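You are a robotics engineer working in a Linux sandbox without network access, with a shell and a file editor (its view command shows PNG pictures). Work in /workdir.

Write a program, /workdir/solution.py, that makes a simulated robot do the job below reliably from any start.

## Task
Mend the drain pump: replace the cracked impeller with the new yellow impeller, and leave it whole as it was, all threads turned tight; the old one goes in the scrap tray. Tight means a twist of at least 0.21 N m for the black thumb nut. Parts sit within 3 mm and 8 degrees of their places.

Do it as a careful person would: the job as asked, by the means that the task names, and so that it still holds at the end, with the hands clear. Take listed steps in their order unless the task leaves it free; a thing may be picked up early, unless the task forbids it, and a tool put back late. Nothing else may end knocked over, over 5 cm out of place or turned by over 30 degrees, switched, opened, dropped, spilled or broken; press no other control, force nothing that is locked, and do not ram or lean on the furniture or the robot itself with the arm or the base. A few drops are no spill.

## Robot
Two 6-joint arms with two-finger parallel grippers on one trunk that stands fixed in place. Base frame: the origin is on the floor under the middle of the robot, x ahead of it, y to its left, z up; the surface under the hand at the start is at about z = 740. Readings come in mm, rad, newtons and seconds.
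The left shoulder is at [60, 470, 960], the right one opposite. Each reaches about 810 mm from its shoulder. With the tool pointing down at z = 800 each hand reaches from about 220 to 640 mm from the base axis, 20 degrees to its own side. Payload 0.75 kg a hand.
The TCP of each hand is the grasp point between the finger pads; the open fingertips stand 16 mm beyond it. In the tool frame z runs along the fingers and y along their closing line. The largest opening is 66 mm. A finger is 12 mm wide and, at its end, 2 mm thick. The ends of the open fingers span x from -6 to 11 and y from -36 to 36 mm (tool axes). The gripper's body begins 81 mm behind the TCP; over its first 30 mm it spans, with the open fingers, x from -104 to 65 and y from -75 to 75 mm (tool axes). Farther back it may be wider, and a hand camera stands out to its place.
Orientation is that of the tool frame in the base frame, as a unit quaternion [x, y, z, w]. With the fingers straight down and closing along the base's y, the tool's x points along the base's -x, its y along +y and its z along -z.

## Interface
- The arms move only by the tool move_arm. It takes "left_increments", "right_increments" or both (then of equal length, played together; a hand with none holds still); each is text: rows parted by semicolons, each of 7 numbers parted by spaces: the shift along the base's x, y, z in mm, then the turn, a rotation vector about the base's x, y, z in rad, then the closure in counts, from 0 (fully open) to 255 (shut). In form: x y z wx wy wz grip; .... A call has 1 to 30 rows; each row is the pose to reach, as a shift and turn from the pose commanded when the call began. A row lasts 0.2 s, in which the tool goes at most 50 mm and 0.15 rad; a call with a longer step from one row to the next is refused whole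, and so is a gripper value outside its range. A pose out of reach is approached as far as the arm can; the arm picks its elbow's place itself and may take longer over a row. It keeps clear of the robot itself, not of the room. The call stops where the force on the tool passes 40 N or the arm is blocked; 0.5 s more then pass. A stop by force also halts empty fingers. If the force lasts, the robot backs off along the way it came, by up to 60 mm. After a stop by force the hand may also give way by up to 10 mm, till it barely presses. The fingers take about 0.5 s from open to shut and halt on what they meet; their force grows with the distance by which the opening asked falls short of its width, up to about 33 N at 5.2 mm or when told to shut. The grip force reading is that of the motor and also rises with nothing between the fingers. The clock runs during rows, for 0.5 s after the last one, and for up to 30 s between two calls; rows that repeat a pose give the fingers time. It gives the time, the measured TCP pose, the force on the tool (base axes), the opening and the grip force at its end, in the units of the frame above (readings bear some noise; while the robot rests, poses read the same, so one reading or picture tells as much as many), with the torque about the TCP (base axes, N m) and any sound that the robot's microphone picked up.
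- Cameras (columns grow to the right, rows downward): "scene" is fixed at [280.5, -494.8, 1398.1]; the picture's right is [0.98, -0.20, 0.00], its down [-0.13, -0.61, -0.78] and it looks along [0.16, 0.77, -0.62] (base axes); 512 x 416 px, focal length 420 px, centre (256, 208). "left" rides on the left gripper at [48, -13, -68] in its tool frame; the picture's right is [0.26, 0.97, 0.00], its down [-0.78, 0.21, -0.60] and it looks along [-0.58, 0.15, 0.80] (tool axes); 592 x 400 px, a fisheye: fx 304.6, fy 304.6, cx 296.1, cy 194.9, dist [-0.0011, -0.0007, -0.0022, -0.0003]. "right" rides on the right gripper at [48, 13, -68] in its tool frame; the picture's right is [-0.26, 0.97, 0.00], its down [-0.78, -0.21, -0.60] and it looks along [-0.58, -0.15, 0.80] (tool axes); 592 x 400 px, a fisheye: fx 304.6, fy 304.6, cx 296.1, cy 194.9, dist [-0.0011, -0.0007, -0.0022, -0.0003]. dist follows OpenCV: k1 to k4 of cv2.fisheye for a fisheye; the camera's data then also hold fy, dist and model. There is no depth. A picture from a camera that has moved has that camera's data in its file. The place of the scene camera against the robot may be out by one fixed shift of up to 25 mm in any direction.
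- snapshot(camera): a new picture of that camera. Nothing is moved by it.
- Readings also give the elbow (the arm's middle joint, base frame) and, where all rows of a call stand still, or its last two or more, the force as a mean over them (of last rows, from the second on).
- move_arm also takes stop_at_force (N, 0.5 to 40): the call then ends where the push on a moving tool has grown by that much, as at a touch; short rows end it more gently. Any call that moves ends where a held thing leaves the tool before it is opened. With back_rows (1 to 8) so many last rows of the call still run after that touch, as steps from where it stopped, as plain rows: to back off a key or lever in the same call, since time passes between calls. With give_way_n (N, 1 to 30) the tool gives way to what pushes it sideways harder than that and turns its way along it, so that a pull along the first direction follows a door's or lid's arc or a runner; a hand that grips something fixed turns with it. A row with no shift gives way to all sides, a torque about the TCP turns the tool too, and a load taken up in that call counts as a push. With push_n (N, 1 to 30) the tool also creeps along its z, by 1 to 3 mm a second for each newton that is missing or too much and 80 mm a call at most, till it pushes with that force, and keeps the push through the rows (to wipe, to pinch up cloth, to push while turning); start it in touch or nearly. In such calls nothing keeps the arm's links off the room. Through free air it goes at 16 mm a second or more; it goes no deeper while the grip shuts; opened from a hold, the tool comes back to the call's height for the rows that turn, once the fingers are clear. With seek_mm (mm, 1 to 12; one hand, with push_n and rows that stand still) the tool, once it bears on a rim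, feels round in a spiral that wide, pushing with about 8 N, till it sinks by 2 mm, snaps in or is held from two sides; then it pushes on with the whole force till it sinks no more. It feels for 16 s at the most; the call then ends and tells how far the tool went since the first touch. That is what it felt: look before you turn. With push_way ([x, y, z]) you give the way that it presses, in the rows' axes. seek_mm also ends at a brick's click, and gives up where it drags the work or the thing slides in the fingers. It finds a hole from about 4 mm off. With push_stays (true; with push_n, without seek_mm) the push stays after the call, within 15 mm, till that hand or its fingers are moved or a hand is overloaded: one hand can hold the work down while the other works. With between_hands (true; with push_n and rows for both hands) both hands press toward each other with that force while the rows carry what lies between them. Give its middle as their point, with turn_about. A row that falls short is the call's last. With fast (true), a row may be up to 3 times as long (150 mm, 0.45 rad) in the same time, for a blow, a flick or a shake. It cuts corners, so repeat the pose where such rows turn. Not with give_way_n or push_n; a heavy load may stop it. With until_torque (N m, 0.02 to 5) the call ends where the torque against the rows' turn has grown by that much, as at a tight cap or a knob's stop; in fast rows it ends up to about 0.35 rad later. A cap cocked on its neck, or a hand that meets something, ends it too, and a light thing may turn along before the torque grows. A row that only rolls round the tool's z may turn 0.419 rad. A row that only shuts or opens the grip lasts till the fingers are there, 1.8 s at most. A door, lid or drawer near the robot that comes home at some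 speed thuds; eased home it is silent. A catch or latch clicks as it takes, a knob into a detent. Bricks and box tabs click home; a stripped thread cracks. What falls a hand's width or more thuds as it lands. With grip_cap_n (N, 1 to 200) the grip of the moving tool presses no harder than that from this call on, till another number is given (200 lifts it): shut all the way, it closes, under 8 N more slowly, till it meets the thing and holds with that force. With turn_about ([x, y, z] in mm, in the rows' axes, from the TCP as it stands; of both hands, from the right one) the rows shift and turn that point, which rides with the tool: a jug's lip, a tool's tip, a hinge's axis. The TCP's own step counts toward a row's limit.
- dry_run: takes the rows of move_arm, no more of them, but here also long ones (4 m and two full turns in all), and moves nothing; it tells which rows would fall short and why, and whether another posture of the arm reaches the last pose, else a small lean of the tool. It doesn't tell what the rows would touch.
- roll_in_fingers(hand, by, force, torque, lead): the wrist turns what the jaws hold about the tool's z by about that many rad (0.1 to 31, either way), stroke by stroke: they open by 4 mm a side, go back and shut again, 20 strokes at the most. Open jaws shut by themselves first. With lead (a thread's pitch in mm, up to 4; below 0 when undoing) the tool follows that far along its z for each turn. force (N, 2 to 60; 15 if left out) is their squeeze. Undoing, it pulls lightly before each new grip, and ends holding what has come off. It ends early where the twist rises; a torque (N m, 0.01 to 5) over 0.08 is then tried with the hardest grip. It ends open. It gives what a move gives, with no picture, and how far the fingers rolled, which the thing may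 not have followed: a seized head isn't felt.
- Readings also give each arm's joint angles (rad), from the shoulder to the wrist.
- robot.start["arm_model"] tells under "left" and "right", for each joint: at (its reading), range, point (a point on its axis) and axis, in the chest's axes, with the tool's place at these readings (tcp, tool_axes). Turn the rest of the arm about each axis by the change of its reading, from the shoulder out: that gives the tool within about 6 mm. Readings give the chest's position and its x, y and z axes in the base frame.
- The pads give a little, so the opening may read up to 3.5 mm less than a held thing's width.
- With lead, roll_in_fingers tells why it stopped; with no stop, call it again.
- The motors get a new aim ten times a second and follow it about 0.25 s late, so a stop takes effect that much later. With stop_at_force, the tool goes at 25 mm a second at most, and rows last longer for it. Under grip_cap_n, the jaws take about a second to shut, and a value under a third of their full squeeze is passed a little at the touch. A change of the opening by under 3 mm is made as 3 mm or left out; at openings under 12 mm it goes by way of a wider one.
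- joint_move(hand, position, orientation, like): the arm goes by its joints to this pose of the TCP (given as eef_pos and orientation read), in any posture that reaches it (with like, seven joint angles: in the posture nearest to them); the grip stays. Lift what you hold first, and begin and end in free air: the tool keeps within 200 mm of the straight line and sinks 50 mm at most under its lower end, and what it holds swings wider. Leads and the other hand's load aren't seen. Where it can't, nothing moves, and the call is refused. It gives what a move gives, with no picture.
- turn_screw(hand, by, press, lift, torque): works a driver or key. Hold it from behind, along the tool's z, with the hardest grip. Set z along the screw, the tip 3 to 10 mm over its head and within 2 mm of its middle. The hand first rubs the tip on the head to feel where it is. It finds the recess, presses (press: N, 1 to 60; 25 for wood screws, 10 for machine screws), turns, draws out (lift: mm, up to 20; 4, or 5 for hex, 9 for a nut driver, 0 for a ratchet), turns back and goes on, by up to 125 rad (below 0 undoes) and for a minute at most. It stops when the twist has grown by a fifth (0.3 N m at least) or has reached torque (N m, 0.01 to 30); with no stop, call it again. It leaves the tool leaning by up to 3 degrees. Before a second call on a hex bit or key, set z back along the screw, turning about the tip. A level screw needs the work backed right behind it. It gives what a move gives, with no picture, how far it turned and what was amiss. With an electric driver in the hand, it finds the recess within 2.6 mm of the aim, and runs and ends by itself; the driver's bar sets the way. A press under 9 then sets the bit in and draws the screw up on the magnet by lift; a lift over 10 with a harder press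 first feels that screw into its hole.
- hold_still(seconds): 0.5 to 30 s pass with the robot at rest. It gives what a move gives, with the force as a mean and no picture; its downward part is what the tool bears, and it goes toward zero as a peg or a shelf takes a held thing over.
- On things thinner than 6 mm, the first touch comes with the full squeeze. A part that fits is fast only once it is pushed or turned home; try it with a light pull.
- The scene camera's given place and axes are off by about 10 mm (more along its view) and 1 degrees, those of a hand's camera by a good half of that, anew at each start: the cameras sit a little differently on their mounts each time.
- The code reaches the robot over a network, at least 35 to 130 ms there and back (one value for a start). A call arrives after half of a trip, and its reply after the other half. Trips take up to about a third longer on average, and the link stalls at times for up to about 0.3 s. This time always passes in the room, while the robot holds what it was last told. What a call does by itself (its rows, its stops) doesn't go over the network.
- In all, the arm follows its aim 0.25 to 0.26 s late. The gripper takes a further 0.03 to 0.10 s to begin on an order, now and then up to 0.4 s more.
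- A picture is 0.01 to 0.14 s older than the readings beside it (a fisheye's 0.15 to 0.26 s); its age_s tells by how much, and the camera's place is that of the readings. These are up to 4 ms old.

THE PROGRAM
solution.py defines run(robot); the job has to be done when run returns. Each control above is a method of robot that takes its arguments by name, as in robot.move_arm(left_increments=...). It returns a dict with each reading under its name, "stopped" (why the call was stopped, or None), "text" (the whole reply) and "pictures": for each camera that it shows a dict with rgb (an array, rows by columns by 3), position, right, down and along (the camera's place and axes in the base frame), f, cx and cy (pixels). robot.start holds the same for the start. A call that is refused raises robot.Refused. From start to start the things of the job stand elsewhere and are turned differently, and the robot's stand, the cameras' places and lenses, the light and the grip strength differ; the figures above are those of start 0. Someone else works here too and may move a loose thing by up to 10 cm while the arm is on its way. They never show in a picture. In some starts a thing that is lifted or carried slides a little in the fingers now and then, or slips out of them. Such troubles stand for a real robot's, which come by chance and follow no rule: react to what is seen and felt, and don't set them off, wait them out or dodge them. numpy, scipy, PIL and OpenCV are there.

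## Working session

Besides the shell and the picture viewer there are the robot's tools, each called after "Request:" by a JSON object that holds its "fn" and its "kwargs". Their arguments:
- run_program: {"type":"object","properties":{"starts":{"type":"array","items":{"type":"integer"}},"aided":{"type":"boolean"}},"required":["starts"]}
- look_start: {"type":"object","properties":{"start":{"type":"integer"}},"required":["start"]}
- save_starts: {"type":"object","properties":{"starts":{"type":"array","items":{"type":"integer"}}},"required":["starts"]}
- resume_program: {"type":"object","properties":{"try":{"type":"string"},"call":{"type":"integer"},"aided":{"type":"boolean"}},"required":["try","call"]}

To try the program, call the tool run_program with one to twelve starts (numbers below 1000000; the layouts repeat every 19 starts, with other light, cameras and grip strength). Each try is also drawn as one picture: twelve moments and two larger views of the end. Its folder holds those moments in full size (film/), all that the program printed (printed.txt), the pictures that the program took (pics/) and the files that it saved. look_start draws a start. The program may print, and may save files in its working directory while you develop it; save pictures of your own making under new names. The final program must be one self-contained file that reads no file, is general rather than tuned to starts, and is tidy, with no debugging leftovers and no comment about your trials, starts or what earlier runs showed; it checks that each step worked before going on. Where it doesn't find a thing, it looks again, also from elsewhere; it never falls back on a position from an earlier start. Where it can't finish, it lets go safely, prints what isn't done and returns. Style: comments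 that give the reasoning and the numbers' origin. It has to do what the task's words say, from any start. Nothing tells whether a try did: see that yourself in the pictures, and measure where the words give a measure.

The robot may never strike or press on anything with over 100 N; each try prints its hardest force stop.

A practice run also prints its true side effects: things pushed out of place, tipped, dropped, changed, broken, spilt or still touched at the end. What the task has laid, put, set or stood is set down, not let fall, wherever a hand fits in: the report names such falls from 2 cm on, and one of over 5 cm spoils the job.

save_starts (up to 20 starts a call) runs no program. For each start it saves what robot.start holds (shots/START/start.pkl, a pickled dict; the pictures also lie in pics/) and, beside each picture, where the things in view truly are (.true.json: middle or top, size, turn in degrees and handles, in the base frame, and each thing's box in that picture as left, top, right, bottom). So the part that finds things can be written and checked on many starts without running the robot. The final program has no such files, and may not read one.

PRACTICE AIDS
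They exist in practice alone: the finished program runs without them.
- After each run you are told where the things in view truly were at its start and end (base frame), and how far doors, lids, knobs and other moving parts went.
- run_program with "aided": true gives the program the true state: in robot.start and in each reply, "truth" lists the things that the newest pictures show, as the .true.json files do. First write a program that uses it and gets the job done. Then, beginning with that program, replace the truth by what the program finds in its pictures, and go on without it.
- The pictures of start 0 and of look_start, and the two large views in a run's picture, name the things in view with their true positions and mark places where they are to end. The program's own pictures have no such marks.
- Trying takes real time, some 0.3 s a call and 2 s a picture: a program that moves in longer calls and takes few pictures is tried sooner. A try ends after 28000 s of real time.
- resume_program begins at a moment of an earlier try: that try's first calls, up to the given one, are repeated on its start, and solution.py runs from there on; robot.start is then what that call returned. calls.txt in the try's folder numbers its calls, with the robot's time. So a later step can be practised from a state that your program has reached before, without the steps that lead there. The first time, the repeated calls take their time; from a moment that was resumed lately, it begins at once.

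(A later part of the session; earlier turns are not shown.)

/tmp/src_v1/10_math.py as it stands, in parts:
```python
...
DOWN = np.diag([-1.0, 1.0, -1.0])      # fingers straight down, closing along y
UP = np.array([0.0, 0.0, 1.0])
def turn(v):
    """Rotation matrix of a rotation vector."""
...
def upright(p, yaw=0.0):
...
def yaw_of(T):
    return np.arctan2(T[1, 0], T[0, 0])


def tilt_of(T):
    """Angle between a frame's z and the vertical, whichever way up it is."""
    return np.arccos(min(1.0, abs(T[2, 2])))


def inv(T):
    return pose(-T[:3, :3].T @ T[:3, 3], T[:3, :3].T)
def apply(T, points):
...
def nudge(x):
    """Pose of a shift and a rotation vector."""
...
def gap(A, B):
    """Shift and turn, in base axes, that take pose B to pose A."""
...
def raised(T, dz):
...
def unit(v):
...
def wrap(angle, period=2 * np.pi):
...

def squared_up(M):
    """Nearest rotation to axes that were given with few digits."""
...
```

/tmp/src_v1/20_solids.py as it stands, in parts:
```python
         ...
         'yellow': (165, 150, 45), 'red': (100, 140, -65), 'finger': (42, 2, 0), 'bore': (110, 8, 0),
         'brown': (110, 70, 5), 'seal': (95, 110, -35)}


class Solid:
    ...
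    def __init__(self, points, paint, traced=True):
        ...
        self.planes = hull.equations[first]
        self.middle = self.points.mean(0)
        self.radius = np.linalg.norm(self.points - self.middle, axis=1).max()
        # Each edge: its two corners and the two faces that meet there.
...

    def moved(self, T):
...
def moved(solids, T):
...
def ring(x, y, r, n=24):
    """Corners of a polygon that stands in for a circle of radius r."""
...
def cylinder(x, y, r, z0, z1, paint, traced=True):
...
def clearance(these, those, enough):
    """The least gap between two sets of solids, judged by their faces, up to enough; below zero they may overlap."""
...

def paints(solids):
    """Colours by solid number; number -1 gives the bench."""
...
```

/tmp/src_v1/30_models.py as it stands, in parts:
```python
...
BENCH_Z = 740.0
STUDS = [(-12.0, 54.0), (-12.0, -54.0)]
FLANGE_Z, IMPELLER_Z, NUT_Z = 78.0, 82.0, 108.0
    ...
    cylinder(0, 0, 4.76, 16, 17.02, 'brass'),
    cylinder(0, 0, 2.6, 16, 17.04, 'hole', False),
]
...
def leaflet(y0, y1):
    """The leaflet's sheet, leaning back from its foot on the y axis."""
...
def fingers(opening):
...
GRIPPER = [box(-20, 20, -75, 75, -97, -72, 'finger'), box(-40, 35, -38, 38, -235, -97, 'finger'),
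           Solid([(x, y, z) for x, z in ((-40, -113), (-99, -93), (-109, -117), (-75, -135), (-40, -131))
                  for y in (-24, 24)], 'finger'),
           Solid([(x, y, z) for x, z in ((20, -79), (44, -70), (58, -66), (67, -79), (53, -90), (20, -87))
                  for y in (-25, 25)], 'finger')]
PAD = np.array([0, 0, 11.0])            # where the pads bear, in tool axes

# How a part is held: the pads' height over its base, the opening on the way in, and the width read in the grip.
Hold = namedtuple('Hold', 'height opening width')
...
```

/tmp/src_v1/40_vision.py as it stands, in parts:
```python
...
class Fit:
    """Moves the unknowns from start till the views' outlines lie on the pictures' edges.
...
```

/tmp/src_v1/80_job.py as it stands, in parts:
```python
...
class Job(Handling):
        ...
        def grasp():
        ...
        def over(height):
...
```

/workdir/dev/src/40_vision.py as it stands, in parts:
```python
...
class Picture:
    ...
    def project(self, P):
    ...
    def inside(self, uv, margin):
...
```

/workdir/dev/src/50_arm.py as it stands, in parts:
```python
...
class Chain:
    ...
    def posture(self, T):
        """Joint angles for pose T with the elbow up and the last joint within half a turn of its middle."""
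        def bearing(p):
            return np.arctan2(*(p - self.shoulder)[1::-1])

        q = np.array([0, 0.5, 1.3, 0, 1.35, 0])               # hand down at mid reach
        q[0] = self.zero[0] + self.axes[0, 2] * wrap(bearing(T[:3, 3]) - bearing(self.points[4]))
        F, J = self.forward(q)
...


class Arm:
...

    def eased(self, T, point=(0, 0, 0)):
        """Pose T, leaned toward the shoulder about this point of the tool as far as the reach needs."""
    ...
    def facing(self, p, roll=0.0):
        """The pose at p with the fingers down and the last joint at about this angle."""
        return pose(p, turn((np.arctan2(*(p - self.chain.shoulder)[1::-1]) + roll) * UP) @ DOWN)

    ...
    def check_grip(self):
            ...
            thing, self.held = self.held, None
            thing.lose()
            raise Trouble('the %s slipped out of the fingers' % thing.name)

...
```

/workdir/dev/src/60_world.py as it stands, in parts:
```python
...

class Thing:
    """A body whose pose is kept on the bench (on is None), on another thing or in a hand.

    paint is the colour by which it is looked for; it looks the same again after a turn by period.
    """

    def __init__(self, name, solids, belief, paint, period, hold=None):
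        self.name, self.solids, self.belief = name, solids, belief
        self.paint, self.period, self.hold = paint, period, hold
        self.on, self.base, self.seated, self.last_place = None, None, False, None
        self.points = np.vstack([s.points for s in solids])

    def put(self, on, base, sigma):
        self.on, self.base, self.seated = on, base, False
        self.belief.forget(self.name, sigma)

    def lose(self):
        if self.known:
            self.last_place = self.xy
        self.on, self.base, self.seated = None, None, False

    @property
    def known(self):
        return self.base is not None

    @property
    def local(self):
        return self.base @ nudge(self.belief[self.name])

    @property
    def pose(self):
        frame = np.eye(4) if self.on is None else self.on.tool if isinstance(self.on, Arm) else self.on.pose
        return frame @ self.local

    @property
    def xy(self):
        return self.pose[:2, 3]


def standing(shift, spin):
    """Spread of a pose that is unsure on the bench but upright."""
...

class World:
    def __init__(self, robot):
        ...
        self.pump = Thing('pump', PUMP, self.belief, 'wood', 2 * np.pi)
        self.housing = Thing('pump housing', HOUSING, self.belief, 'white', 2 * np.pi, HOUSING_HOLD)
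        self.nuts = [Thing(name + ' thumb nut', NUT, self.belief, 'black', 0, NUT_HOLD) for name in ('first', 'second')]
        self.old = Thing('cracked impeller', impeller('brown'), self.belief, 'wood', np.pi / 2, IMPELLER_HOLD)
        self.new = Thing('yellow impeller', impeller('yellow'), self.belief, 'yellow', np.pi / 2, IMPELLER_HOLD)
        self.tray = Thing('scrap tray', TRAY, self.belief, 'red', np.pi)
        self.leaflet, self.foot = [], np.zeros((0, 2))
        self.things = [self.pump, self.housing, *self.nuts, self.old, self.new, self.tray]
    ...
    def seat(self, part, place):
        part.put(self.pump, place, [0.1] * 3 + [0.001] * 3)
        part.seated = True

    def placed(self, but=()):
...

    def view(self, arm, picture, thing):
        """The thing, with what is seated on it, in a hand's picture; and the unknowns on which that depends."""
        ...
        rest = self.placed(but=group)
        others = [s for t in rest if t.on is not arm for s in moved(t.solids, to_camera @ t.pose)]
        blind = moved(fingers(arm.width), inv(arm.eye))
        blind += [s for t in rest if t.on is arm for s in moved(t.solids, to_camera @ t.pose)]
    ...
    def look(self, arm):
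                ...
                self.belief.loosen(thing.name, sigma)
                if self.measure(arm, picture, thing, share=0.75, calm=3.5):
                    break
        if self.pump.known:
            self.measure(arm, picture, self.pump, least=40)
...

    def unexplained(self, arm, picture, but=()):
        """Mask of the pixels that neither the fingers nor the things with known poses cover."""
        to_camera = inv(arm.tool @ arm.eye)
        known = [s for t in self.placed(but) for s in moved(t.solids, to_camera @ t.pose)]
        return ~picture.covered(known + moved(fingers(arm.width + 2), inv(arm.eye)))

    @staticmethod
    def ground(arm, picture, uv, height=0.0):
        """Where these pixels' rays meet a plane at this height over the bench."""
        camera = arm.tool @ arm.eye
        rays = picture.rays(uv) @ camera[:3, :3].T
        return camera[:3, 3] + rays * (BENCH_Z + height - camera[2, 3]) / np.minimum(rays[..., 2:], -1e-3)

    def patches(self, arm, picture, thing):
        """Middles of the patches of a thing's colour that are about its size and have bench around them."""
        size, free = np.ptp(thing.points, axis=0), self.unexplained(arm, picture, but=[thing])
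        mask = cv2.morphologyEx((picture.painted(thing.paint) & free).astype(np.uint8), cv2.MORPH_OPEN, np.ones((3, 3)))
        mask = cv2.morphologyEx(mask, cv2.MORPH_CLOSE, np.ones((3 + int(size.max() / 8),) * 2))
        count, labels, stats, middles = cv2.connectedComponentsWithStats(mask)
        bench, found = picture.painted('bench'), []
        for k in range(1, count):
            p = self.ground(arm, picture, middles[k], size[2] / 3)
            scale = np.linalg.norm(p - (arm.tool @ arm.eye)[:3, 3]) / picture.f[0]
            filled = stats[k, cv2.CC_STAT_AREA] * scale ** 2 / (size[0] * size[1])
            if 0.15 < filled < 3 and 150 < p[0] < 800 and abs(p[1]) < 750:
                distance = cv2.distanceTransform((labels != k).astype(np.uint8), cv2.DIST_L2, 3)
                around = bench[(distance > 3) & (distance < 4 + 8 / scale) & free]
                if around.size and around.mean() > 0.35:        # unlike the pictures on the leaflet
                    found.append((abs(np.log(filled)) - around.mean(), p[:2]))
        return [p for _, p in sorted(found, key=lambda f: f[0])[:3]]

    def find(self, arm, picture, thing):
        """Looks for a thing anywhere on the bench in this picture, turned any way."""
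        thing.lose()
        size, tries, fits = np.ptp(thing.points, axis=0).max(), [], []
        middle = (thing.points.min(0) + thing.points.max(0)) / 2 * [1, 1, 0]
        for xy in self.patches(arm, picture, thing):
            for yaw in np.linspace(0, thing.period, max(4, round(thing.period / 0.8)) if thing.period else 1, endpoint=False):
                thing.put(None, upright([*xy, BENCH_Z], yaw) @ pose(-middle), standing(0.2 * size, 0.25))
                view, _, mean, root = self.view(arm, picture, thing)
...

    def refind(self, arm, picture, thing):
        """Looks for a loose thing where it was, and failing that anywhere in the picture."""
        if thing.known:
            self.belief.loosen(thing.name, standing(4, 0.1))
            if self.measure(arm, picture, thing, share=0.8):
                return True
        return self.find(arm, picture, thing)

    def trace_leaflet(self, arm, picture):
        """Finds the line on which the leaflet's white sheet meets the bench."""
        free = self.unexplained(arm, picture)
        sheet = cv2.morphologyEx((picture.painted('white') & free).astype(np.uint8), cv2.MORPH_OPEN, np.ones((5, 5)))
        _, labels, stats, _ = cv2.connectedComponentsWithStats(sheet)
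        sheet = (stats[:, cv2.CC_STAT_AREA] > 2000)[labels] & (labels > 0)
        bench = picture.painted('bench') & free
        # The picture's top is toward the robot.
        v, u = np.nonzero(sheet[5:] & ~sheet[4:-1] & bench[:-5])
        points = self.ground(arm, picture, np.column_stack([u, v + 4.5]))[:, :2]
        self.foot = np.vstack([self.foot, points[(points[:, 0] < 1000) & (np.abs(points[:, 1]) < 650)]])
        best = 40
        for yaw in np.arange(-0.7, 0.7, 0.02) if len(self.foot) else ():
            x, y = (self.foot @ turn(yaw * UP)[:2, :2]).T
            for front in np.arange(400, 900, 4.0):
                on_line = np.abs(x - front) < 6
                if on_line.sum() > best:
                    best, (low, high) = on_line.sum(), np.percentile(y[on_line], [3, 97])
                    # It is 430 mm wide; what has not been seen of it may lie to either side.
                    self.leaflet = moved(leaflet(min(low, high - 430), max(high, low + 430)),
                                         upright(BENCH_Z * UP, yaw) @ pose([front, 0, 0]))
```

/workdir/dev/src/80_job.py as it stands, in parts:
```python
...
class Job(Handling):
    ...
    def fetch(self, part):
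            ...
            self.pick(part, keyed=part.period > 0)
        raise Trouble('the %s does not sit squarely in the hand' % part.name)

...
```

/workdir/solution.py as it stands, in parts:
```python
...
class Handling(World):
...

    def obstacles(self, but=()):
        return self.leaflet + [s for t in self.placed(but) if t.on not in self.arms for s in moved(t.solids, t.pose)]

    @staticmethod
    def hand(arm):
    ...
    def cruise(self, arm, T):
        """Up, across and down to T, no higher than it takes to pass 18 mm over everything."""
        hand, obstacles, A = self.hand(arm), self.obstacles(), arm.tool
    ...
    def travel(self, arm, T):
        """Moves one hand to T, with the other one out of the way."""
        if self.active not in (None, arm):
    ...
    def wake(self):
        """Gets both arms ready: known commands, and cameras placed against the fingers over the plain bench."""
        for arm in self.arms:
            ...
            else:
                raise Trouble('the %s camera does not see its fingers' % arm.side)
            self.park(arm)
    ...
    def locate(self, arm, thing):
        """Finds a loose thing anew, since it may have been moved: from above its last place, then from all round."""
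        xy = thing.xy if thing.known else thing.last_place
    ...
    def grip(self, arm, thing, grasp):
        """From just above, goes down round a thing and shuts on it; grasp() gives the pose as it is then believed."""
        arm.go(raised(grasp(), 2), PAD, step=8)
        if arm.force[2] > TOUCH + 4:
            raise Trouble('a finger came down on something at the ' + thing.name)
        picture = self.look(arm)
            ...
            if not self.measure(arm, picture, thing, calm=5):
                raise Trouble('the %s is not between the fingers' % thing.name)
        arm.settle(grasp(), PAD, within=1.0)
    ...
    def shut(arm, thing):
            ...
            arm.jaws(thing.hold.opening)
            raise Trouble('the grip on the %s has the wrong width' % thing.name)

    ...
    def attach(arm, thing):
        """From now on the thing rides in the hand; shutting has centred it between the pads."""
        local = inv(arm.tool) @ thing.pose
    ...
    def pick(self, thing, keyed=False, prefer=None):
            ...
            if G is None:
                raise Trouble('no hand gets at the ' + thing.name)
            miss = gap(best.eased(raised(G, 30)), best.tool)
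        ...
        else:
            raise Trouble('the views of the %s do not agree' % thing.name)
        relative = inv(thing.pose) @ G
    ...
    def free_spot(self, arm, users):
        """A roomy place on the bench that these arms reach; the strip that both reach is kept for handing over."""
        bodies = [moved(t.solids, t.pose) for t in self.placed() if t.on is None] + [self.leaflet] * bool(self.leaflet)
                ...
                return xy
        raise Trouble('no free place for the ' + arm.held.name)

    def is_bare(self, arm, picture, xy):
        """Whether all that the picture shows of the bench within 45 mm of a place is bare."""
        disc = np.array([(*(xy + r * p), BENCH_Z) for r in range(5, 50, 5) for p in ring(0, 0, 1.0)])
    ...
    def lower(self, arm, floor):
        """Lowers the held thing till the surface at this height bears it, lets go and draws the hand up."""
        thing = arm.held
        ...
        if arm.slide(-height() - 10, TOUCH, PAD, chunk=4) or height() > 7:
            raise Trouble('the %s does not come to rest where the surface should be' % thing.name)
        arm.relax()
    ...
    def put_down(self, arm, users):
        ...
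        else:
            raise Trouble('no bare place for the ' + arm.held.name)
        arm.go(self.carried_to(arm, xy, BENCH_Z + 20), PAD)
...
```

View /tmp/m.png

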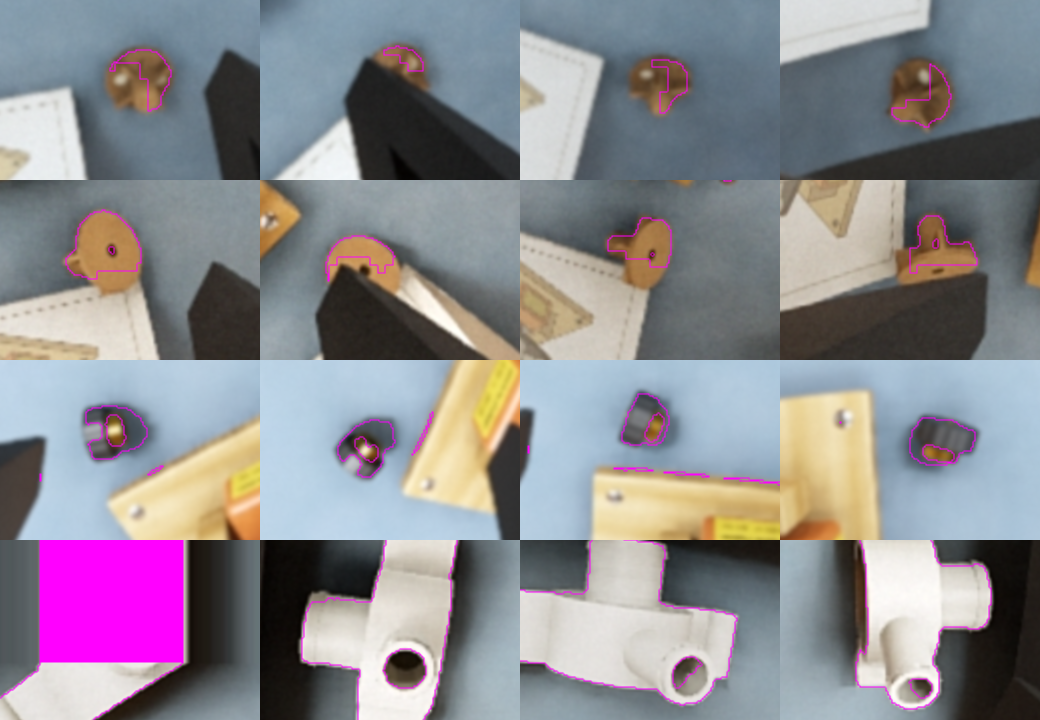

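```bash
cd /workdir/dev; python3 - <<'EOF'
def edit(p):
    global s,path
    if path: open(path,'w').write(s)
    path=p
    if p: s=open(p).read()
path=None
def rep(a,b,new,incl=False):
    global s
    i=s.index(a); j=(s.index(b,i)+(len(b) if incl else 0)) if b else len(s); s=s[:i]+new+s[j:]
def sub(a,b):
    global s
    assert a in s,a; s=s.replace(a,b)

edit('src/10_math.py')
rep('def tilt_of','def inv','''def tilt_of(T):
    """Angle between a frame's z and the vertical."""
    return np.arccos(np.clip(T[2, 2], -1, 1))


''')
sub('''def squared_up(M):''','''def bearing(v):
    return np.arctan2(v[1], v[0])


def attitudes(period, count=48):
    """Rotations some 30 degrees apart, all round, for a body that looks the same after a turn by period about its z."""
    for k in range(count):
        axis = turn(2.4 * k * UP) @ turn([0, np.arccos(1 - 2 * k / (count - 1)), 0])       # a golden-angle spiral
        for spin in np.linspace(0, period, max(1, round(period / 0.55)), endpoint=False):
            yield axis @ turn(spin * UP)


def squared_up(M):''')
sub("return np.arctan2(T[1, 0], T[0, 0])","return bearing(T[:, 0])")

edit('src/20_solids.py')
sub("""'seal': (95, 110, -35)}
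""","""'seal': (95, 110, -35)}
ALIKE = {'hole': 'black', 'bore': 'black', 'steel': 'white', 'brass': 'wood', 'brown': 'wood', 'seal': 'red'}
""")
sub("""        self.middle = self.points.mean(0)
""","""        self.middle, self.volume = self.points.mean(0), hull.volume
""")
sub('''def paints(solids):''','''def lowest(solids):
    return min(s.points[:, 2].min() for s in solids)


def paints(solids):''')

edit('src/30_models.py')
rep("# How a part is held",None,'''# A round place to hold a part by: the point between the pads, its axis, the width read in the grip and the opening on the
# way in. A part is fitted by its first hold; the others serve when it has fallen over.
Hold = namedtuple('Hold', 'point axis width opening')
NUT_HOLDS = [Hold((0, 0, 11), UP, 26.4, 42)]
IMPELLER_HOLDS = [Hold((0, 0, 20.5), UP, 13.6, 34), Hold((0, 0, 2), UP, 39.5, 56)]
HOUSING_HOLDS = [Hold((0, 0, 41), UP, 29, 48), Hold((48, 0, 14.4), (1, 0, 0), 18, 36),
                 *[Hold((x, y, 15), UP, 16, 32) for x, y in STUDS]]
''')
sub("""    cylinder(0, 0, 2.6, 16, 17.04, 'hole', False),""","""    cylinder(0, 0, 2.6, -0.02, 17.04, 'hole', False),""")

edit('src/50_arm.py')
sub('''        def bearing(p):
            return np.arctan2(*(p - self.shoulder)[1::-1])

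''','')
sub("wrap(bearing(T[:3, 3]) - bearing(self.points[4]))","wrap(bearing(T[:3, 3] - self.shoulder) - bearing(self.points[4] - self.shoulder))")
sub("turn((np.arctan2(*(p - self.chain.shoulder)[1::-1]) + roll) * UP)","turn((bearing(p - self.chain.shoulder) + roll) * UP)")
sub('''            thing.lose()
''','''            thing.lose(fallen=True)
''')
sub('''    def eased(self''','''    def reaches(self, T):
        """Whether the arm gets to a true pose with every joint short of its ends and the wrist well bent."""
        if self.spare_reach(T) < 2:
            return False
        q = self.joints_for(T)
        spare = np.minimum(q - self.chain.range[:, 0], self.chain.range[:, 1] - q) - [0.1, 0.01, 0.1, 0.1, 0.1, 0.2]
        return spare.min() > 0 and q[4] > 0.25 and np.linalg.norm(gap(self.tool_at(q), T) * MM_PER_RAD) < 1

    def eased(self''')

edit('src/60_world.py')
rep('class Thing:','class World:','''class Thing:
    """A body whose pose is kept on the bench (on is None), on another thing or in a hand.

    paint is the colour by which it is looked for; it looks the same again after a turn by period.
    A fallen thing need not be upright, nor on the bench itself.
    """

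    def __init__(self, name, solids, belief, paint, period, holds=(None,)):
        self.name, self.solids, self.belief = name, solids, belief
        self.paint, self.period, self.holds, self.hold = paint, period, holds, holds[0]
        self.on, self.base, self.seated, self.fallen, self.last_place = None, None, False, False, None
        self.points = np.vstack([s.points for s in solids])
        self.middle = np.average([s.middle for s in solids], axis=0, weights=[s.volume for s in solids])
        self.size = np.ptp(self.points, axis=0)

    def put(self, on, base, sigma, fallen=False):
        self.on, self.base, self.seated, self.fallen = on, base, False, fallen
        self.belief.forget(self.name, sigma)

    def lose(self, fallen=False):
        self.last_place = self.place
        self.on, self.base, self.seated, self.fallen = None, None, False, self.fallen or fallen

    def doubt(self, shift, spin):
        self.belief.loosen(self.name, [shift / 2] * 3 + [spin] * 3 if self.fallen else standing(shift, spin))

    @property
    def known(self):
        return self.base is not None

    @property
    def local(self):
        return self.base @ nudge(self.belief[self.name])

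    @property
    def pose(self):
        frame = np.eye(4) if self.on is None else self.on.tool if isinstance(self.on, Arm) else self.on.pose
        return frame @ self.local

    @property
    def body(self):
        return moved(self.solids, self.pose)

    @property
    def place(self):
        """Where its middle is, or was when last known."""
        return apply(self.pose, self.middle) if self.known else self.last_place

    @property
    def xy(self):
        return self.place[:2]


def standing(shift, spin):
    """Spread of a pose that is unsure on the bench but upright."""
    return [shift, shift, 0.2, 0.002, 0.002, spin]


# A picture with the way from the base's frame to its camera's, the solids in and before it, and a thing's stray colour.
Shot = namedtuple('Shot', 'picture to_camera others blind stray')


''')
sub("HOUSING_HOLD)","HOUSING_HOLDS)"); sub("NUT_HOLD)","NUT_HOLDS)"); sub("IMPELLER_HOLD)","IMPELLER_HOLDS)")
sub("self.leaflet, self.foot = [], np.zeros((0, 2))","self.leaflet, self.foot, self.beside = [], np.zeros((0, 2)), np.zeros((0, 2))")
sub("moved(t.solids, to_camera @ t.pose)]\n        blind = ","moved(t.body, to_camera)]\n        blind = ")
sub("moved(t.solids, to_camera @ t.pose)]\n        if thing.on is arm","moved(t.body, to_camera)]\n        if thing.on is arm")
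sub('''        part.seated = True
''','''        part.seated, part.hold = True, part.holds[0]
''')
sub('''    def view(self, arm''','''    def obstacles(self, but=()):
        return self.leaflet + [s for t in self.placed(but) if not isinstance(t.on, Arm) for s in t.body]

    def view(self, arm''')
sub('''                if self.measure(arm, picture, thing, share=0.75, calm=3.5):
                    break
''','''                thing.fallen = not self.measure(arm, picture, thing, share=0.75, calm=3.5)
                if not thing.fallen:
                    break
''')
rep("    def unexplained(","    @staticmethod\n    def ground",'''    def unexplained(self, arm, picture, but=()):
        """Mask of the pixels that neither the fingers nor the things with known poses cover."""
        known = moved([s for t in self.placed(but) for s in t.body], inv(arm.tool @ arm.eye))
        return ~picture.covered(known + moved(fingers(arm.width + 2), inv(arm.eye)))

    def shot(self, arm, picture, thing):
        """A thing's colour is stray where neither a finger nor something known of a like colour accounts for it."""
        to_camera = inv(arm.tool @ arm.eye)
        others, blind = moved(self.obstacles(but=[thing]), to_camera), moved(fingers(arm.width + 2), inv(arm.eye))
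        hidden = picture.covered(others + blind, lambda s: ALIKE.get(s.paint, s.paint) in (thing.paint, 'finger'))
        return Shot(picture, to_camera, others, blind, picture.painted(thing.paint) & ~hidden)

''')
rep("    def patches(","    def find(",'''    def patches(self, arm, picture, thing):
        """Places of the patches of a thing's colour that are about its size and have bench around them."""
        size, free = thing.size, self.unexplained(arm, picture, but=[thing])
        mask = self.shot(arm, picture, thing).stray if thing.fallen else picture.painted(thing.paint) & free
        mask = cv2.morphologyEx(mask.astype(np.uint8), cv2.MORPH_OPEN, np.ones((3, 3)))
        mask = cv2.morphologyEx(mask, cv2.MORPH_CLOSE, np.ones((3 + int(size.max() / 8),) * 2))
        count, labels, stats, middles = cv2.connectedComponentsWithStats(mask)
        bench, found = picture.painted('bench'), []
        for k in range(1, count):
            p = self.ground(arm, picture, middles[k], size[2] / 3)
            scale = np.linalg.norm(p - (arm.tool @ arm.eye)[:3, 3]) / picture.f[0]
            filled = stats[k, cv2.CC_STAT_AREA] * scale ** 2 / (size[0] * size[1])
            if 0.15 < filled < 3 and 150 < p[0] < 800 and abs(p[1]) < 750:
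                distance = cv2.distanceTransform((labels != k).astype(np.uint8), cv2.DIST_L2, 3)
                around = bench[(distance > 3) & (distance < 4 + 8 / scale) & free]
                share = around.mean() if around.size else 0.4 * thing.fallen        # it may have fallen on the pump
                if share > 0.35:                                # unlike the pictures on the leaflet
                    found.append((abs(np.log(filled)) - share, p))
        return [p for _, p in sorted(found, key=lambda f: f[0])[:3]]

''')
rep("    def find(","            for yaw in",'''    def find(self, arm, picture, thing):
        """Looks for a thing that stands anywhere on the bench in this picture, turned any way."""
        thing.lose()
        size, tries, fits = thing.size.max(), [], []
        for p in self.patches(arm, picture, thing):
''')
sub("upright([*xy, BENCH_Z], yaw) @ pose(-middle)","upright([*p[:2], BENCH_Z], yaw) @ pose(thing.middle * [-1, -1, 0])")
rep("    def refind(","    def trace_leaflet",'''    def refind(self, arm, picture, thing):
        """Looks for a loose thing where it was and, if it stands, failing that anywhere in the picture."""
        if thing.known:
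            thing.doubt(4, 0.1)
            if self.measure(arm, picture, thing, share=0.8):
                return True
        thing.lose()
        return not thing.fallen and self.find(arm, picture, thing)

    @staticmethod
    def crossing(shots, thing, guess):
        """The point within 60 mm of a guess, at any height, on which the stray colour of most pictures lies."""
        grid = np.mgrid[-60:61:4, -60:61:4, 5:150:4].reshape(3, 31, -1).transpose(1, 2, 0) + [*guess[:2], BENCH_Z]
        votes = 0
        for s in shots:
            blur = 0.3 * thing.size.mean() * s.picture.f[0] / np.linalg.norm(apply(s.to_camera, guess))
            density = cv2.GaussianBlur(s.stray.astype(np.float32), (0, 0), blur)
            votes = votes + np.sqrt(sample(density, s.picture.project(apply(s.to_camera, grid))))
        return grid.reshape(-1, 3)[votes.argmax()], votes.max() / len(shots)

    def identify(self, shots, thing, guess):
        """Finds the pose of a fallen thing near a guess from several pictures, by trying every attitude."""
        p, vote = self.crossing(shots, thing, guess)
        if vote < 0.25:
            return False

        def place(x):
            return pose(p + x[:3], turn(x[3:6]) @ R) @ pose(-thing.middle)

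        # The unknowns are the pose's shift and turn from the attitude R, and a small shift of each camera.
        views = [View(s.picture, thing.solids, lambda x, s=s, k=k: pose(x[6 + 3 * k:][:3]) @ s.to_camera @ place(x),
                      s.others, s.blind) for k, s in enumerate(shots)]
        root = np.diag([0.1 * thing.size.mean()] * 3 + [0.2] * 3 + [0.8] * 3 * len(shots))
        rough, fine, fits = [], [], []
        for R in attitudes(thing.period):
            rough.append((*search(views, np.zeros(len(root)), root[:, :3], 1, 10, 200), R))
        for x, _, R in sorted(rough, key=lambda t: t[1])[:20]:
            fine.append((*search(views, x, root[:, :6], 6, 60, 400), R))
        for x, _, R in sorted(fine, key=lambda t: t[1])[:8]:
            fit = Fit(views, x, x, root, (6, 4, 3, 2, 2))
            cost = np.mean([view.mismatch(view.patch(fit.x, 700), [fit.x], 1) for view in views])
            # It neither sinks into the bench nor floats.
            body = moved(thing.solids, place(fit.x))
            unsupported = abs(min(lowest(body) - BENCH_Z, max(0, clearance(body, self.obstacles(but=[thing]), 10))))
            if fit.share > 0.75 and fit.count > 40 and unsupported < 8:
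                fits.append((fit.share - cost - 0.02 * unsupported, place(fit.x)))
        if fits:
            T = max(fits, key=lambda f: f[0])[1]
            if tilt_of(T) < 0.15 and abs(T[2, 3] - BENCH_Z) < 3.5:
                thing.put(None, upright([*T[:2, 3], BENCH_Z], yaw_of(T)), standing(1, 0.03))
            else:
                thing.put(None, T, [0.7] * 3 + [0.02] * 3, fallen=True)
        return bool(fits)

''')
rep("    def trace_leaflet",None,'''    def trace_leaflet(self, arm, picture):
        """Finds the line on which the leaflet's white sheet meets the bench, and where it ends."""
        free = self.unexplained(arm, picture)
        sheet = cv2.morphologyEx((picture.painted('white') & free).astype(np.uint8), cv2.MORPH_OPEN, np.ones((5, 5)))
        _, labels, stats, _ = cv2.connectedComponentsWithStats(sheet)
        sheet = (stats[:, cv2.CC_STAT_AREA] > 2000)[labels] & (labels > 0)
        bench = picture.painted('bench') & free
        # The picture's top is toward the robot.
        v, u = np.nonzero(sheet[5:] & ~sheet[4:-1] & bench[:-5])
        points = self.ground(arm, picture, np.column_stack([u, v + 4.5]))[:, :2]
        self.foot = np.vstack([self.foot, points[(points[:, 0] < 1000) & (np.abs(points[:, 1]) < 650)]])
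        best, line = 40, None
        for yaw in np.arange(-0.7, 0.7, 0.02) if len(self.foot) else ():
            x, y = (self.foot @ turn(yaw * UP)[:2, :2]).T
            for front in np.arange(400, 900, 4.0):
                on_line = np.abs(x - front) < 6
                if on_line.sum() > best:
                    best, line = on_line.sum(), upright(BENCH_Z * UP, yaw) @ pose([front, 0, 0])
                    low, high = np.percentile(y[on_line], [3, 97])
        if line is None:
            return
        # The sheet is 430 mm wide. What has not been seen of it may lie to either side, up to where bench shows instead.
        probes = apply(line, [(15, y, 25) for y in np.arange(-700, 700, 4)])
        uv = picture.project(apply(inv(arm.tool @ arm.eye), probes))
        bare = sample(cv2.erode(bench.astype(np.uint8), np.ones((7, 7))), uv[None]).ravel() * picture.inside(uv, 5) > 0
        self.beside = np.vstack([self.beside, probes[bare, :2]])
        y = self.beside @ line[:2, 1]
        self.leaflet = moved(leaflet(y[y < low].max(initial=min(low, high - 430)), y[y > high].min(initial=max(high, low + 430))), line)


''')
edit(None)
EOF
cat > src/70_handling.py <<'EOF'
# ----------------------------------------------------------------------------- fetching and putting down

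SIDE = {'left': 1, 'right': -1}
PARKED = {'left': (320, 450, 980), 'right': (300, -380, 980)}
# Places, high over the leaflet's top, from which the hand cameras see all of the bench that is within reach.
LOOKOUTS = [('left', 430, 110), ('left', 270, 200), ('right', 330, -100), ('left', 330, 420), ('right', 250, -130),
            ('left', 500, 330), ('right', 470, -200), ('right', 330, -330), ('left', 250, 80), ('left', 520, 200),
            ('left', 400, 580)]
LOOKOUT_Z, OVERVIEW_Z = 1030.0, 900.0
MOST_LEAN = 0.9                         # rad from the vertical; with more the hand's body comes down on the bench


def squarely(part, local, slack=1.0):
    """Whether a part with this pose in the hand is held as a push straight down on the pump needs it."""
    flipped, pads = local @ pose(R=DOWN), apply(inv(local), PAD) - part.holds[0].point
    square = not part.period or abs(wrap(yaw_of(flipped), part.period)) < 0.25 * slack
    return square and tilt_of(flipped) < 0.09 * slack and abs(pads[2]) < 3.5 * slack and np.linalg.norm(pads[:2]) < 4 * slack


class Handling(World):
    def __init__(self, robot):
        super().__init__(robot)
        self.arms = [self.left, self.right]
        self.active, self.taken_spots = None, []

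    @staticmethod
    def hand(arm):
        return GRIPPER + fingers(arm.width) + (moved(arm.held.solids, arm.held.local) if arm.held else [])

    @staticmethod
    def room(solids, obstacles, enough):
        return min(clearance(solids, obstacles, enough), lowest(solids) - BENCH_Z)

    def cruise(self, arm, T):
        """Up, across and down to T, no higher than it takes to pass 18 mm over everything."""
        hand, obstacles, A = self.hand(arm), self.obstacles(), arm.tool
        low = max(A[2, 3], T[2, 3])
        for z in np.arange(low, max(low + 1, 1050), 15):
            up = arm.line(arm.eased(raised(A, z - A[2, 3])), near=True)
            across = arm.line(arm.eased(raised(T, z - T[2, 3])), start=up[-1])
            if all(self.room(moved(hand, arm.tool_at(q)), obstacles, 18) >= 18 for q in up[-1:] + across):
                break
        # A pose is repeated at each corner, since the arm trails its aim and would cut it.
        arm.follow(up + up[-1:] + across + across[-1:] + arm.line(arm.eased(T), 25, across[-1], near=True))

    def park(self, arm):
        self.cruise(arm, pose(PARKED[arm.side], DOWN))

    def travel(self, arm, T):
        """Moves one hand to T, with the other one out of the way."""
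        if self.active not in (None, arm):
            self.park(self.active)
        self.active = arm
        self.cruise(arm, T)

    def look_from(self, arm, T):
        """A picture from T, or from as much higher as keeps the hand clear; an empty hand opens to see more."""
        hand, obstacles = self.hand(arm) + fingers(OPEN), self.obstacles()
        while T[2, 3] < LOOKOUT_Z and self.room(moved(hand, arm.eased(T)), obstacles, 20) < 20:
            T = raised(T, 15)
        self.travel(arm, T)
        if not arm.held and arm.grip:
            arm.jaws(OPEN)
        return self.look(arm)

    def look_at(self, arm, p, roll, height):
        """A picture in which p lies between the fingers, seen some 30 degrees from the vertical."""
        return self.look_from(arm, arm.facing(p, roll) @ pose([0.5 * height, 0, -height]))

    def wake(self):
        """Gets both arms ready: known commands, and cameras placed against the fingers over the plain bench."""
        for arm in self.arms:
            arm.sync()
        for arm, places in ((self.right, ((300, -220), (360, -150), (270, -120))),
                            (self.left, ((320, 430), (290, 350), (380, 470)))):
            for xy in places:
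                self.cruise(arm, pose([*xy, 960], DOWN))
                if arm.calibrate():
                    break
            else:
                raise Trouble('the %s camera does not see its fingers' % arm.side)
            self.park(arm)

    def lookouts(self):
        """Pictures of the bench from one place after the other, each with its arm."""
        for side, x, y in LOOKOUTS:
            arm = getattr(self, side)
            yield arm, self.look_from(arm, pose([x, y, LOOKOUT_Z], DOWN))

    def survey(self, wanted):
        """Looks over the bench till these things are found standing on it."""
        for arm, picture in self.lookouts():
            for thing in wanted:
                if not thing.known:
                    self.find(arm, picture, thing)
            if self.pump.known:
                self.trace_leaflet(arm, picture)
            if all(thing.known for thing in wanted):
                return True
        return False

    def arm_for(self, xy, prefer=None):
        """The preferred arm if a place is within its reach, or else the nearer one."""
        if np.linalg.norm((prefer or self.left).chain.shoulder[:2] - xy) < 690:
            return prefer or self.left
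        return min(self.arms, key=lambda arm: np.linalg.norm(arm.chain.shoulder[:2] - xy))

    def inspect(self, part, guess):
        """Views a place from three sides to find how a fallen part lies there."""
        arm, shots = self.arm_for(guess[:2]), []
        for roll in (-1.2, 0, 1.2):
            picture = self.look_at(arm, guess, roll, 55 + part.size.mean())
            if not roll:
                self.trace_leaflet(arm, picture)
            shots.append(self.shot(arm, picture, part))
        return self.identify(shots, part, guess)

    def seek(self, part):
        """Finds a fallen part: under where it was, or wherever its colour shows from above."""
        def views():
            if part.place is not None:
                arm = self.arm_for(part.xy)
                yield arm, self.look_from(arm, arm.facing(np.r_[part.xy, OVERVIEW_Z + 70]))
            yield from self.lookouts()

        part.lose(fallen=True)
        self.robot.hold_still(seconds=2)                        # it may still be rolling
        tried = []
        for arm, picture in views():
            guesses = self.patches(arm, picture, part)
            if not tried and part.place is not None:
                guesses.append(np.r_[part.xy, min(part.place[2], BENCH_Z + FLANGE_Z)])
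            for guess in guesses:
                if all(np.linalg.norm(guess - other) > 30 for other in tried):
                    if self.inspect(part, guess):
                        return
                    tried.append(guess)
        raise Trouble('the %s is nowhere to be seen' % part.name)

    def locate(self, arm, thing):
        """Finds a loose thing anew, since it may have been moved: from above its last place, then from all round."""
        for shift, roll in (((-20, 0), 0), ((-60, 50), -0.8), ((-60, -50), 0.8)):
            if thing.known or not thing.fallen:
                picture = self.look_from(arm, arm.facing(np.r_[thing.xy + shift, OVERVIEW_Z + 50 * abs(roll)], roll))
                if self.refind(arm, picture, thing):
                    return
        if thing.fallen or not self.survey([thing]):
            if thing is self.tray:
                raise Trouble('the tray is nowhere to be seen')
            self.seek(thing)

    @staticmethod
    def grasps(arm, thing, to_fit):
        """The ways to take a thing, each with its cost. The jaws shut across a hold's axis, about level.

        A lean about the closing line serves the reach, and takes up the tilt of a thing that has fallen over.
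        """
        T, leans = thing.pose, np.r_[0, 0.02, 0.04, 0.06, np.arange(0.1, MOST_LEAN + 0.01, 0.05)]
        for hold in thing.holds if thing.fallen else thing.holds[:1]:
            p, axis = apply(T, hold.point), T[:3, :3] @ hold.axis
            level = T[:3, 1] if abs(axis[2]) > 0.98 else unit(np.cross(axis, UP))
            for angle in np.arange(24) * np.pi / 12:
                y = turn(angle * axis) @ level
                x = unit(np.cross(UP, y))
                roll = wrap(bearing(y) - bearing(arm.facing(p)[:3, 1]))
                for lean in np.r_[-leans, leans[1:]] if abs(y[2]) < 0.3 else ():
                    G = pose(p, np.column_stack([x, y, np.cross(x, y)]) @ turn([0, lean, 0])) @ pose(-PAD)
                    if arm.spare_reach(G) > 2:
                        local = inv(G) @ T
                        again = to_fit and not squarely(thing, local, 0.5)          # it would need a second grasp
                        cost = 0.4 * abs(roll) + 6 * tilt_of(local @ pose(R=DOWN)) + 3 * abs(y[2]) + 2 * again
                        for lift in (0, 2, 4):
                            yield cost + 0.4 * lift + (hold is not thing.holds[0]), hold, raised(G, lift)

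    def plan_grasp(self, arm, thing, to_fit):
        """Cost, hold and pose of the best grasp that is clear of everything, also on the way down to it."""
        obstacles, body, best = self.obstacles(but=[thing]), thing.body, (np.inf, None, None)
        for cost, hold, G in sorted(self.grasps(arm, thing, to_fit), key=lambda option: option[0]):
            if cost >= best[0]:
                break
            hand, tips = moved(GRIPPER, G), moved(fingers(hold.opening), G)
            # Nothing of the thing but its hold may meet the fingers, and they keep 2 mm from the bench.
            snug = min(lowest(tips) - BENCH_Z, clearance(moved(fingers(hold.width + 7), G), body, 2))
            room = min(12, lowest(hand) - BENCH_Z - 3)
            for z in (0, 12, 25):
                if snug > 0.8 and room > 1:
                    snug = min(snug, clearance(moved(tips + hand, pose(z * UP)), body, 2))
                    room = min(room, clearance(moved(tips + hand, pose(z * UP)), obstacles, 12))
            cost += 0.4 * (12 - room) + 2 * (2 - snug)
            if snug > 0.8 and room > 1 and cost < best[0] and arm.reaches(G):
                best = cost, hold, G
        return best

    def grip(self, arm, thing, grasp):
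        """From just above, goes down round a thing and shuts on it; grasp() gives the pose as it is then believed."""
        arm.go(raised(grasp(), 2), PAD, step=8)
        if arm.force[2] > TOUCH + 4:
            raise Trouble('a finger came down on something at the ' + thing.name)
        picture = self.look(arm)
        if not thing.seated:
            thing.doubt(0.7, 0.01)
            if not self.measure(arm, picture, thing, calm=5):
                raise Trouble('the %s is not between the fingers' % thing.name)
        arm.settle(grasp(), PAD, within=1.0)
        self.shut(arm, thing)

    @staticmethod
    def shut(arm, thing):
        arm.jaws(0)
        if abs(arm.width - thing.hold.width) > 3:
            arm.jaws(thing.hold.opening)
            raise Trouble('the grip on the %s has the wrong width' % thing.name)

    @staticmethod
    def attach(arm, thing):
        """From now on the thing rides in the hand; shutting has centred it between the pads."""
        local = inv(arm.tool) @ thing.pose
        local[1, 3] -= apply(local, thing.hold.point)[1]
        thing.put(arm, local, [0.8, 0.4, 1.0, 0.012, 0.012, 0.03] if not thing.fallen else [1] * 3 + [0.05] * 3)
        arm.held = thing

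    def pick(self, thing, to_fit=False, prefer=None):
        """Takes a loose thing with the arm that gets at it best."""
        self.locate(self.arm_for(thing.xy, prefer), thing)
        arm = None
        for _ in range(6):
            plans = [(*self.plan_grasp(a, thing, to_fit), a) for a in self.arms]
            _, hold, G, best = min(plans, key=lambda plan: plan[0] + 1.5 * (plan[3] is not (arm or prefer or self.left)))
            if G is None:
                raise Trouble('no hand gets at the ' + thing.name)
            miss = gap(best.eased(raised(G, 30)), best.tool)
            if arm is best and hold is thing.hold and np.linalg.norm(miss[:2]) < 8 and np.linalg.norm(miss[3:]) < 0.3:
                break
            arm, thing.hold = best, hold
            self.travel(arm, raised(G, 30))
            arm.jaws(hold.opening)
            if not self.refind(arm, self.look(arm), thing):     # someone has moved it meanwhile
                self.locate(arm, thing)
        else:
            raise Trouble('the views of the %s do not agree' % thing.name)
        relative = inv(thing.pose) @ G
        self.grip(arm, thing, lambda: thing.pose @ relative)
        on_pump = lowest(thing.body) > BENCH_Z + 40
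        self.attach(arm, thing)
        if on_pump and not arm.slide(45, 25, PAD, chunk=8):     # it may hang on a stud
            raise Trouble('the %s is caught on the pump' % thing.name)
        arm.go(raised(arm.tool, 25), PAD)
        self.look(arm)

    def set_down_pose(self, arm, xy, floor):
        """The tool's pose that sets the held thing down there as nearly upright as the hand can lean, or None."""
        thing, options = arm.held, []
        for roll in np.r_[np.clip(arm.q[5], -2.8, 2.8), np.arange(-2.8, 2.9, 0.4)]:
            R = arm.facing(np.r_[xy, floor], roll)[:3, :3]
            tilt, axis = tilt_of(R @ thing.local[:3, :3]), unit(np.cross(R @ thing.local[:3, 2], UP))
            for lean in np.arange(min(tilt, MOST_LEAN), min(tilt, 0.55) - 0.01, -0.05):
                options.append((6 * (tilt - lean) + 0.3 * abs(roll - arm.q[5]), pose(R=turn(lean * axis) @ R)))
        load = moved(thing.solids, thing.local) + fingers(arm.width)
        obstacles = [s for s in self.obstacles() if s.points[:, 2].max() > floor + 2]
        for _, G in sorted(options, key=lambda option: option[0]):
            G[:3, 3] = np.r_[xy - apply(G @ thing.local, thing.middle)[:2], floor - lowest(moved(load, G))]
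            hand = moved(GRIPPER, G)
            if lowest(hand) > floor + 12 and clearance(hand + moved(fingers(OPEN), G), obstacles, 8) >= 8 and arm.reaches(G):
                return G
        return None

    def free_spot(self, arm, users):
        """A roomy place on the bench that these arms reach; the strip that both reach is kept for handing over."""
        bodies = [t.body for t in self.placed() if t.on is None] + [self.leaflet] * bool(self.leaflet)
        outlines = [cv2.convexHull(np.vstack([s.points[:, :2] for s in body]).astype(np.float32)) for body in bodies]
        radius, options = np.linalg.norm(arm.held.points[:, :2], axis=1).max(), []
        for xy in np.mgrid[280:600:15, -300:600:15].reshape(2, -1).T.astype(float):
            reach = [np.linalg.norm(xy - user.chain.shoulder[:2]) for user in users]
            if 270 < min(reach) and max(reach) < 590 and all(np.linalg.norm(xy - p) > 60 for p in self.taken_spots):
                room = min([-cv2.pointPolygonTest(o, tuple(xy), True) for o in outlines] + [999]) - radius
                in_the_way = max(0, 200 - SIDE[arm.side] * xy[1]) if len(set(users)) == 1 else 0
                cost = 0.1 * np.linalg.norm(xy - arm.held.xy) + 0.3 * in_the_way + 0.5 * max(0, max(reach) - 550)
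                if room > 15:
                    options.append((cost - min(room, 75), xy))
        for _, xy in sorted(options, key=lambda option: option[0]):
            if self.set_down_pose(arm, xy, BENCH_Z) is not None:
                return xy
        raise Trouble('no free place for the ' + arm.held.name)

    def is_bare(self, arm, picture, xy):
        """Whether all that the picture shows of the bench within 45 mm of a place is bare."""
        disc = np.array([(*(xy + r * p), BENCH_Z) for r in range(5, 50, 5) for p in ring(0, 0, 1.0)])
        uv = picture.project(apply(inv(arm.tool @ arm.eye), disc))
        u, v = uv[picture.inside(uv, 1)].round().astype(int).T
        seen = self.unexplained(arm, picture)[v, u]
        return seen.sum() > 30 and picture.painted('bench')[v, u][seen].mean() > 0.93

    def hover(self, arm, xy, floor, height):
        """Brings the held thing over a place, turned as it is to be set down."""
        G = self.set_down_pose(arm, xy, floor)
        if G is None:
            raise Trouble('there is no room to set down the ' + arm.held.name)
        miss = gap(G, arm.tool)
        if np.linalg.norm(miss[:2]) < 15 and np.linalg.norm(miss[3:]) < 0.2:
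            arm.go(raised(G, height), PAD)
        else:
            self.travel(arm, raised(G, height))

    def lower(self, arm, floor):
        """Lowers the held thing till the surface at this height bears it, lets go and draws the hand up."""
        thing = arm.held

        def height():
            return lowest(moved(self.hand(arm), arm.tool)) - floor

        arm.go(raised(arm.tool, 7 - height()), PAD, step=8)
        if arm.slide(-height() - 10, TOUCH, PAD, chunk=4) or height() > 7:
            thing.fallen = True                                 # so it cannot lie in the hand as it was thought to
            if height() > 15:
                raise Trouble('the %s does not come to rest where the surface should be' % thing.name)
        arm.relax()
        arm.held, T = None, thing.pose
        if thing.fallen or tilt_of(T) > 0.15:
            thing.lose(fallen=True)
        else:
            thing.put(None, upright([*T[:2, 3], floor], yaw_of(T)), standing(2, 0.05))
        arm.jaws(thing.hold.opening + 4)
        arm.go(raised(arm.tool, 40), PAD, step=12)

    def put_down(self, arm, users):
        """Sets the held thing on a free place of the bench."""
        for _ in range(6):
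            xy = self.free_spot(arm, users)
            self.hover(arm, xy, BENCH_Z, 45)
            if self.is_bare(arm, self.look(arm), xy):
                break
            self.taken_spots.append(xy)
        else:
            raise Trouble('no bare place for the ' + arm.held.name)
        self.hover(arm, xy, BENCH_Z, 20)
        self.lower(arm, BENCH_Z)

    def stow(self, part):
        """Sees to it that a loose part stands upright on the bench; each round turns a fallen one by up to 100 degrees."""
        for _ in range(12):
            if part.on in self.arms:
                self.put_down(part.on, [self.left, part.on])
            elif not part.known:
                self.locate(self.arm_for(part.xy), part)
            elif part.fallen:
                self.pick(part)
            else:
                return
        raise Trouble('the %s does not stay upright' % part.name)

    def fetch(self, part):
        """Gets a loose part squarely into the left hand."""
        for _ in range(7):
            if part.on is self.left and not part.fallen and squarely(part, part.local):
                return
            if part.on in self.arms:
                self.put_down(part.on, [self.left, part.on])
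            self.pick(part, to_fit=True)
        raise Trouble('the %s does not sit squarely in the hand' % part.name)


EOF
```

```text
(no output)
```

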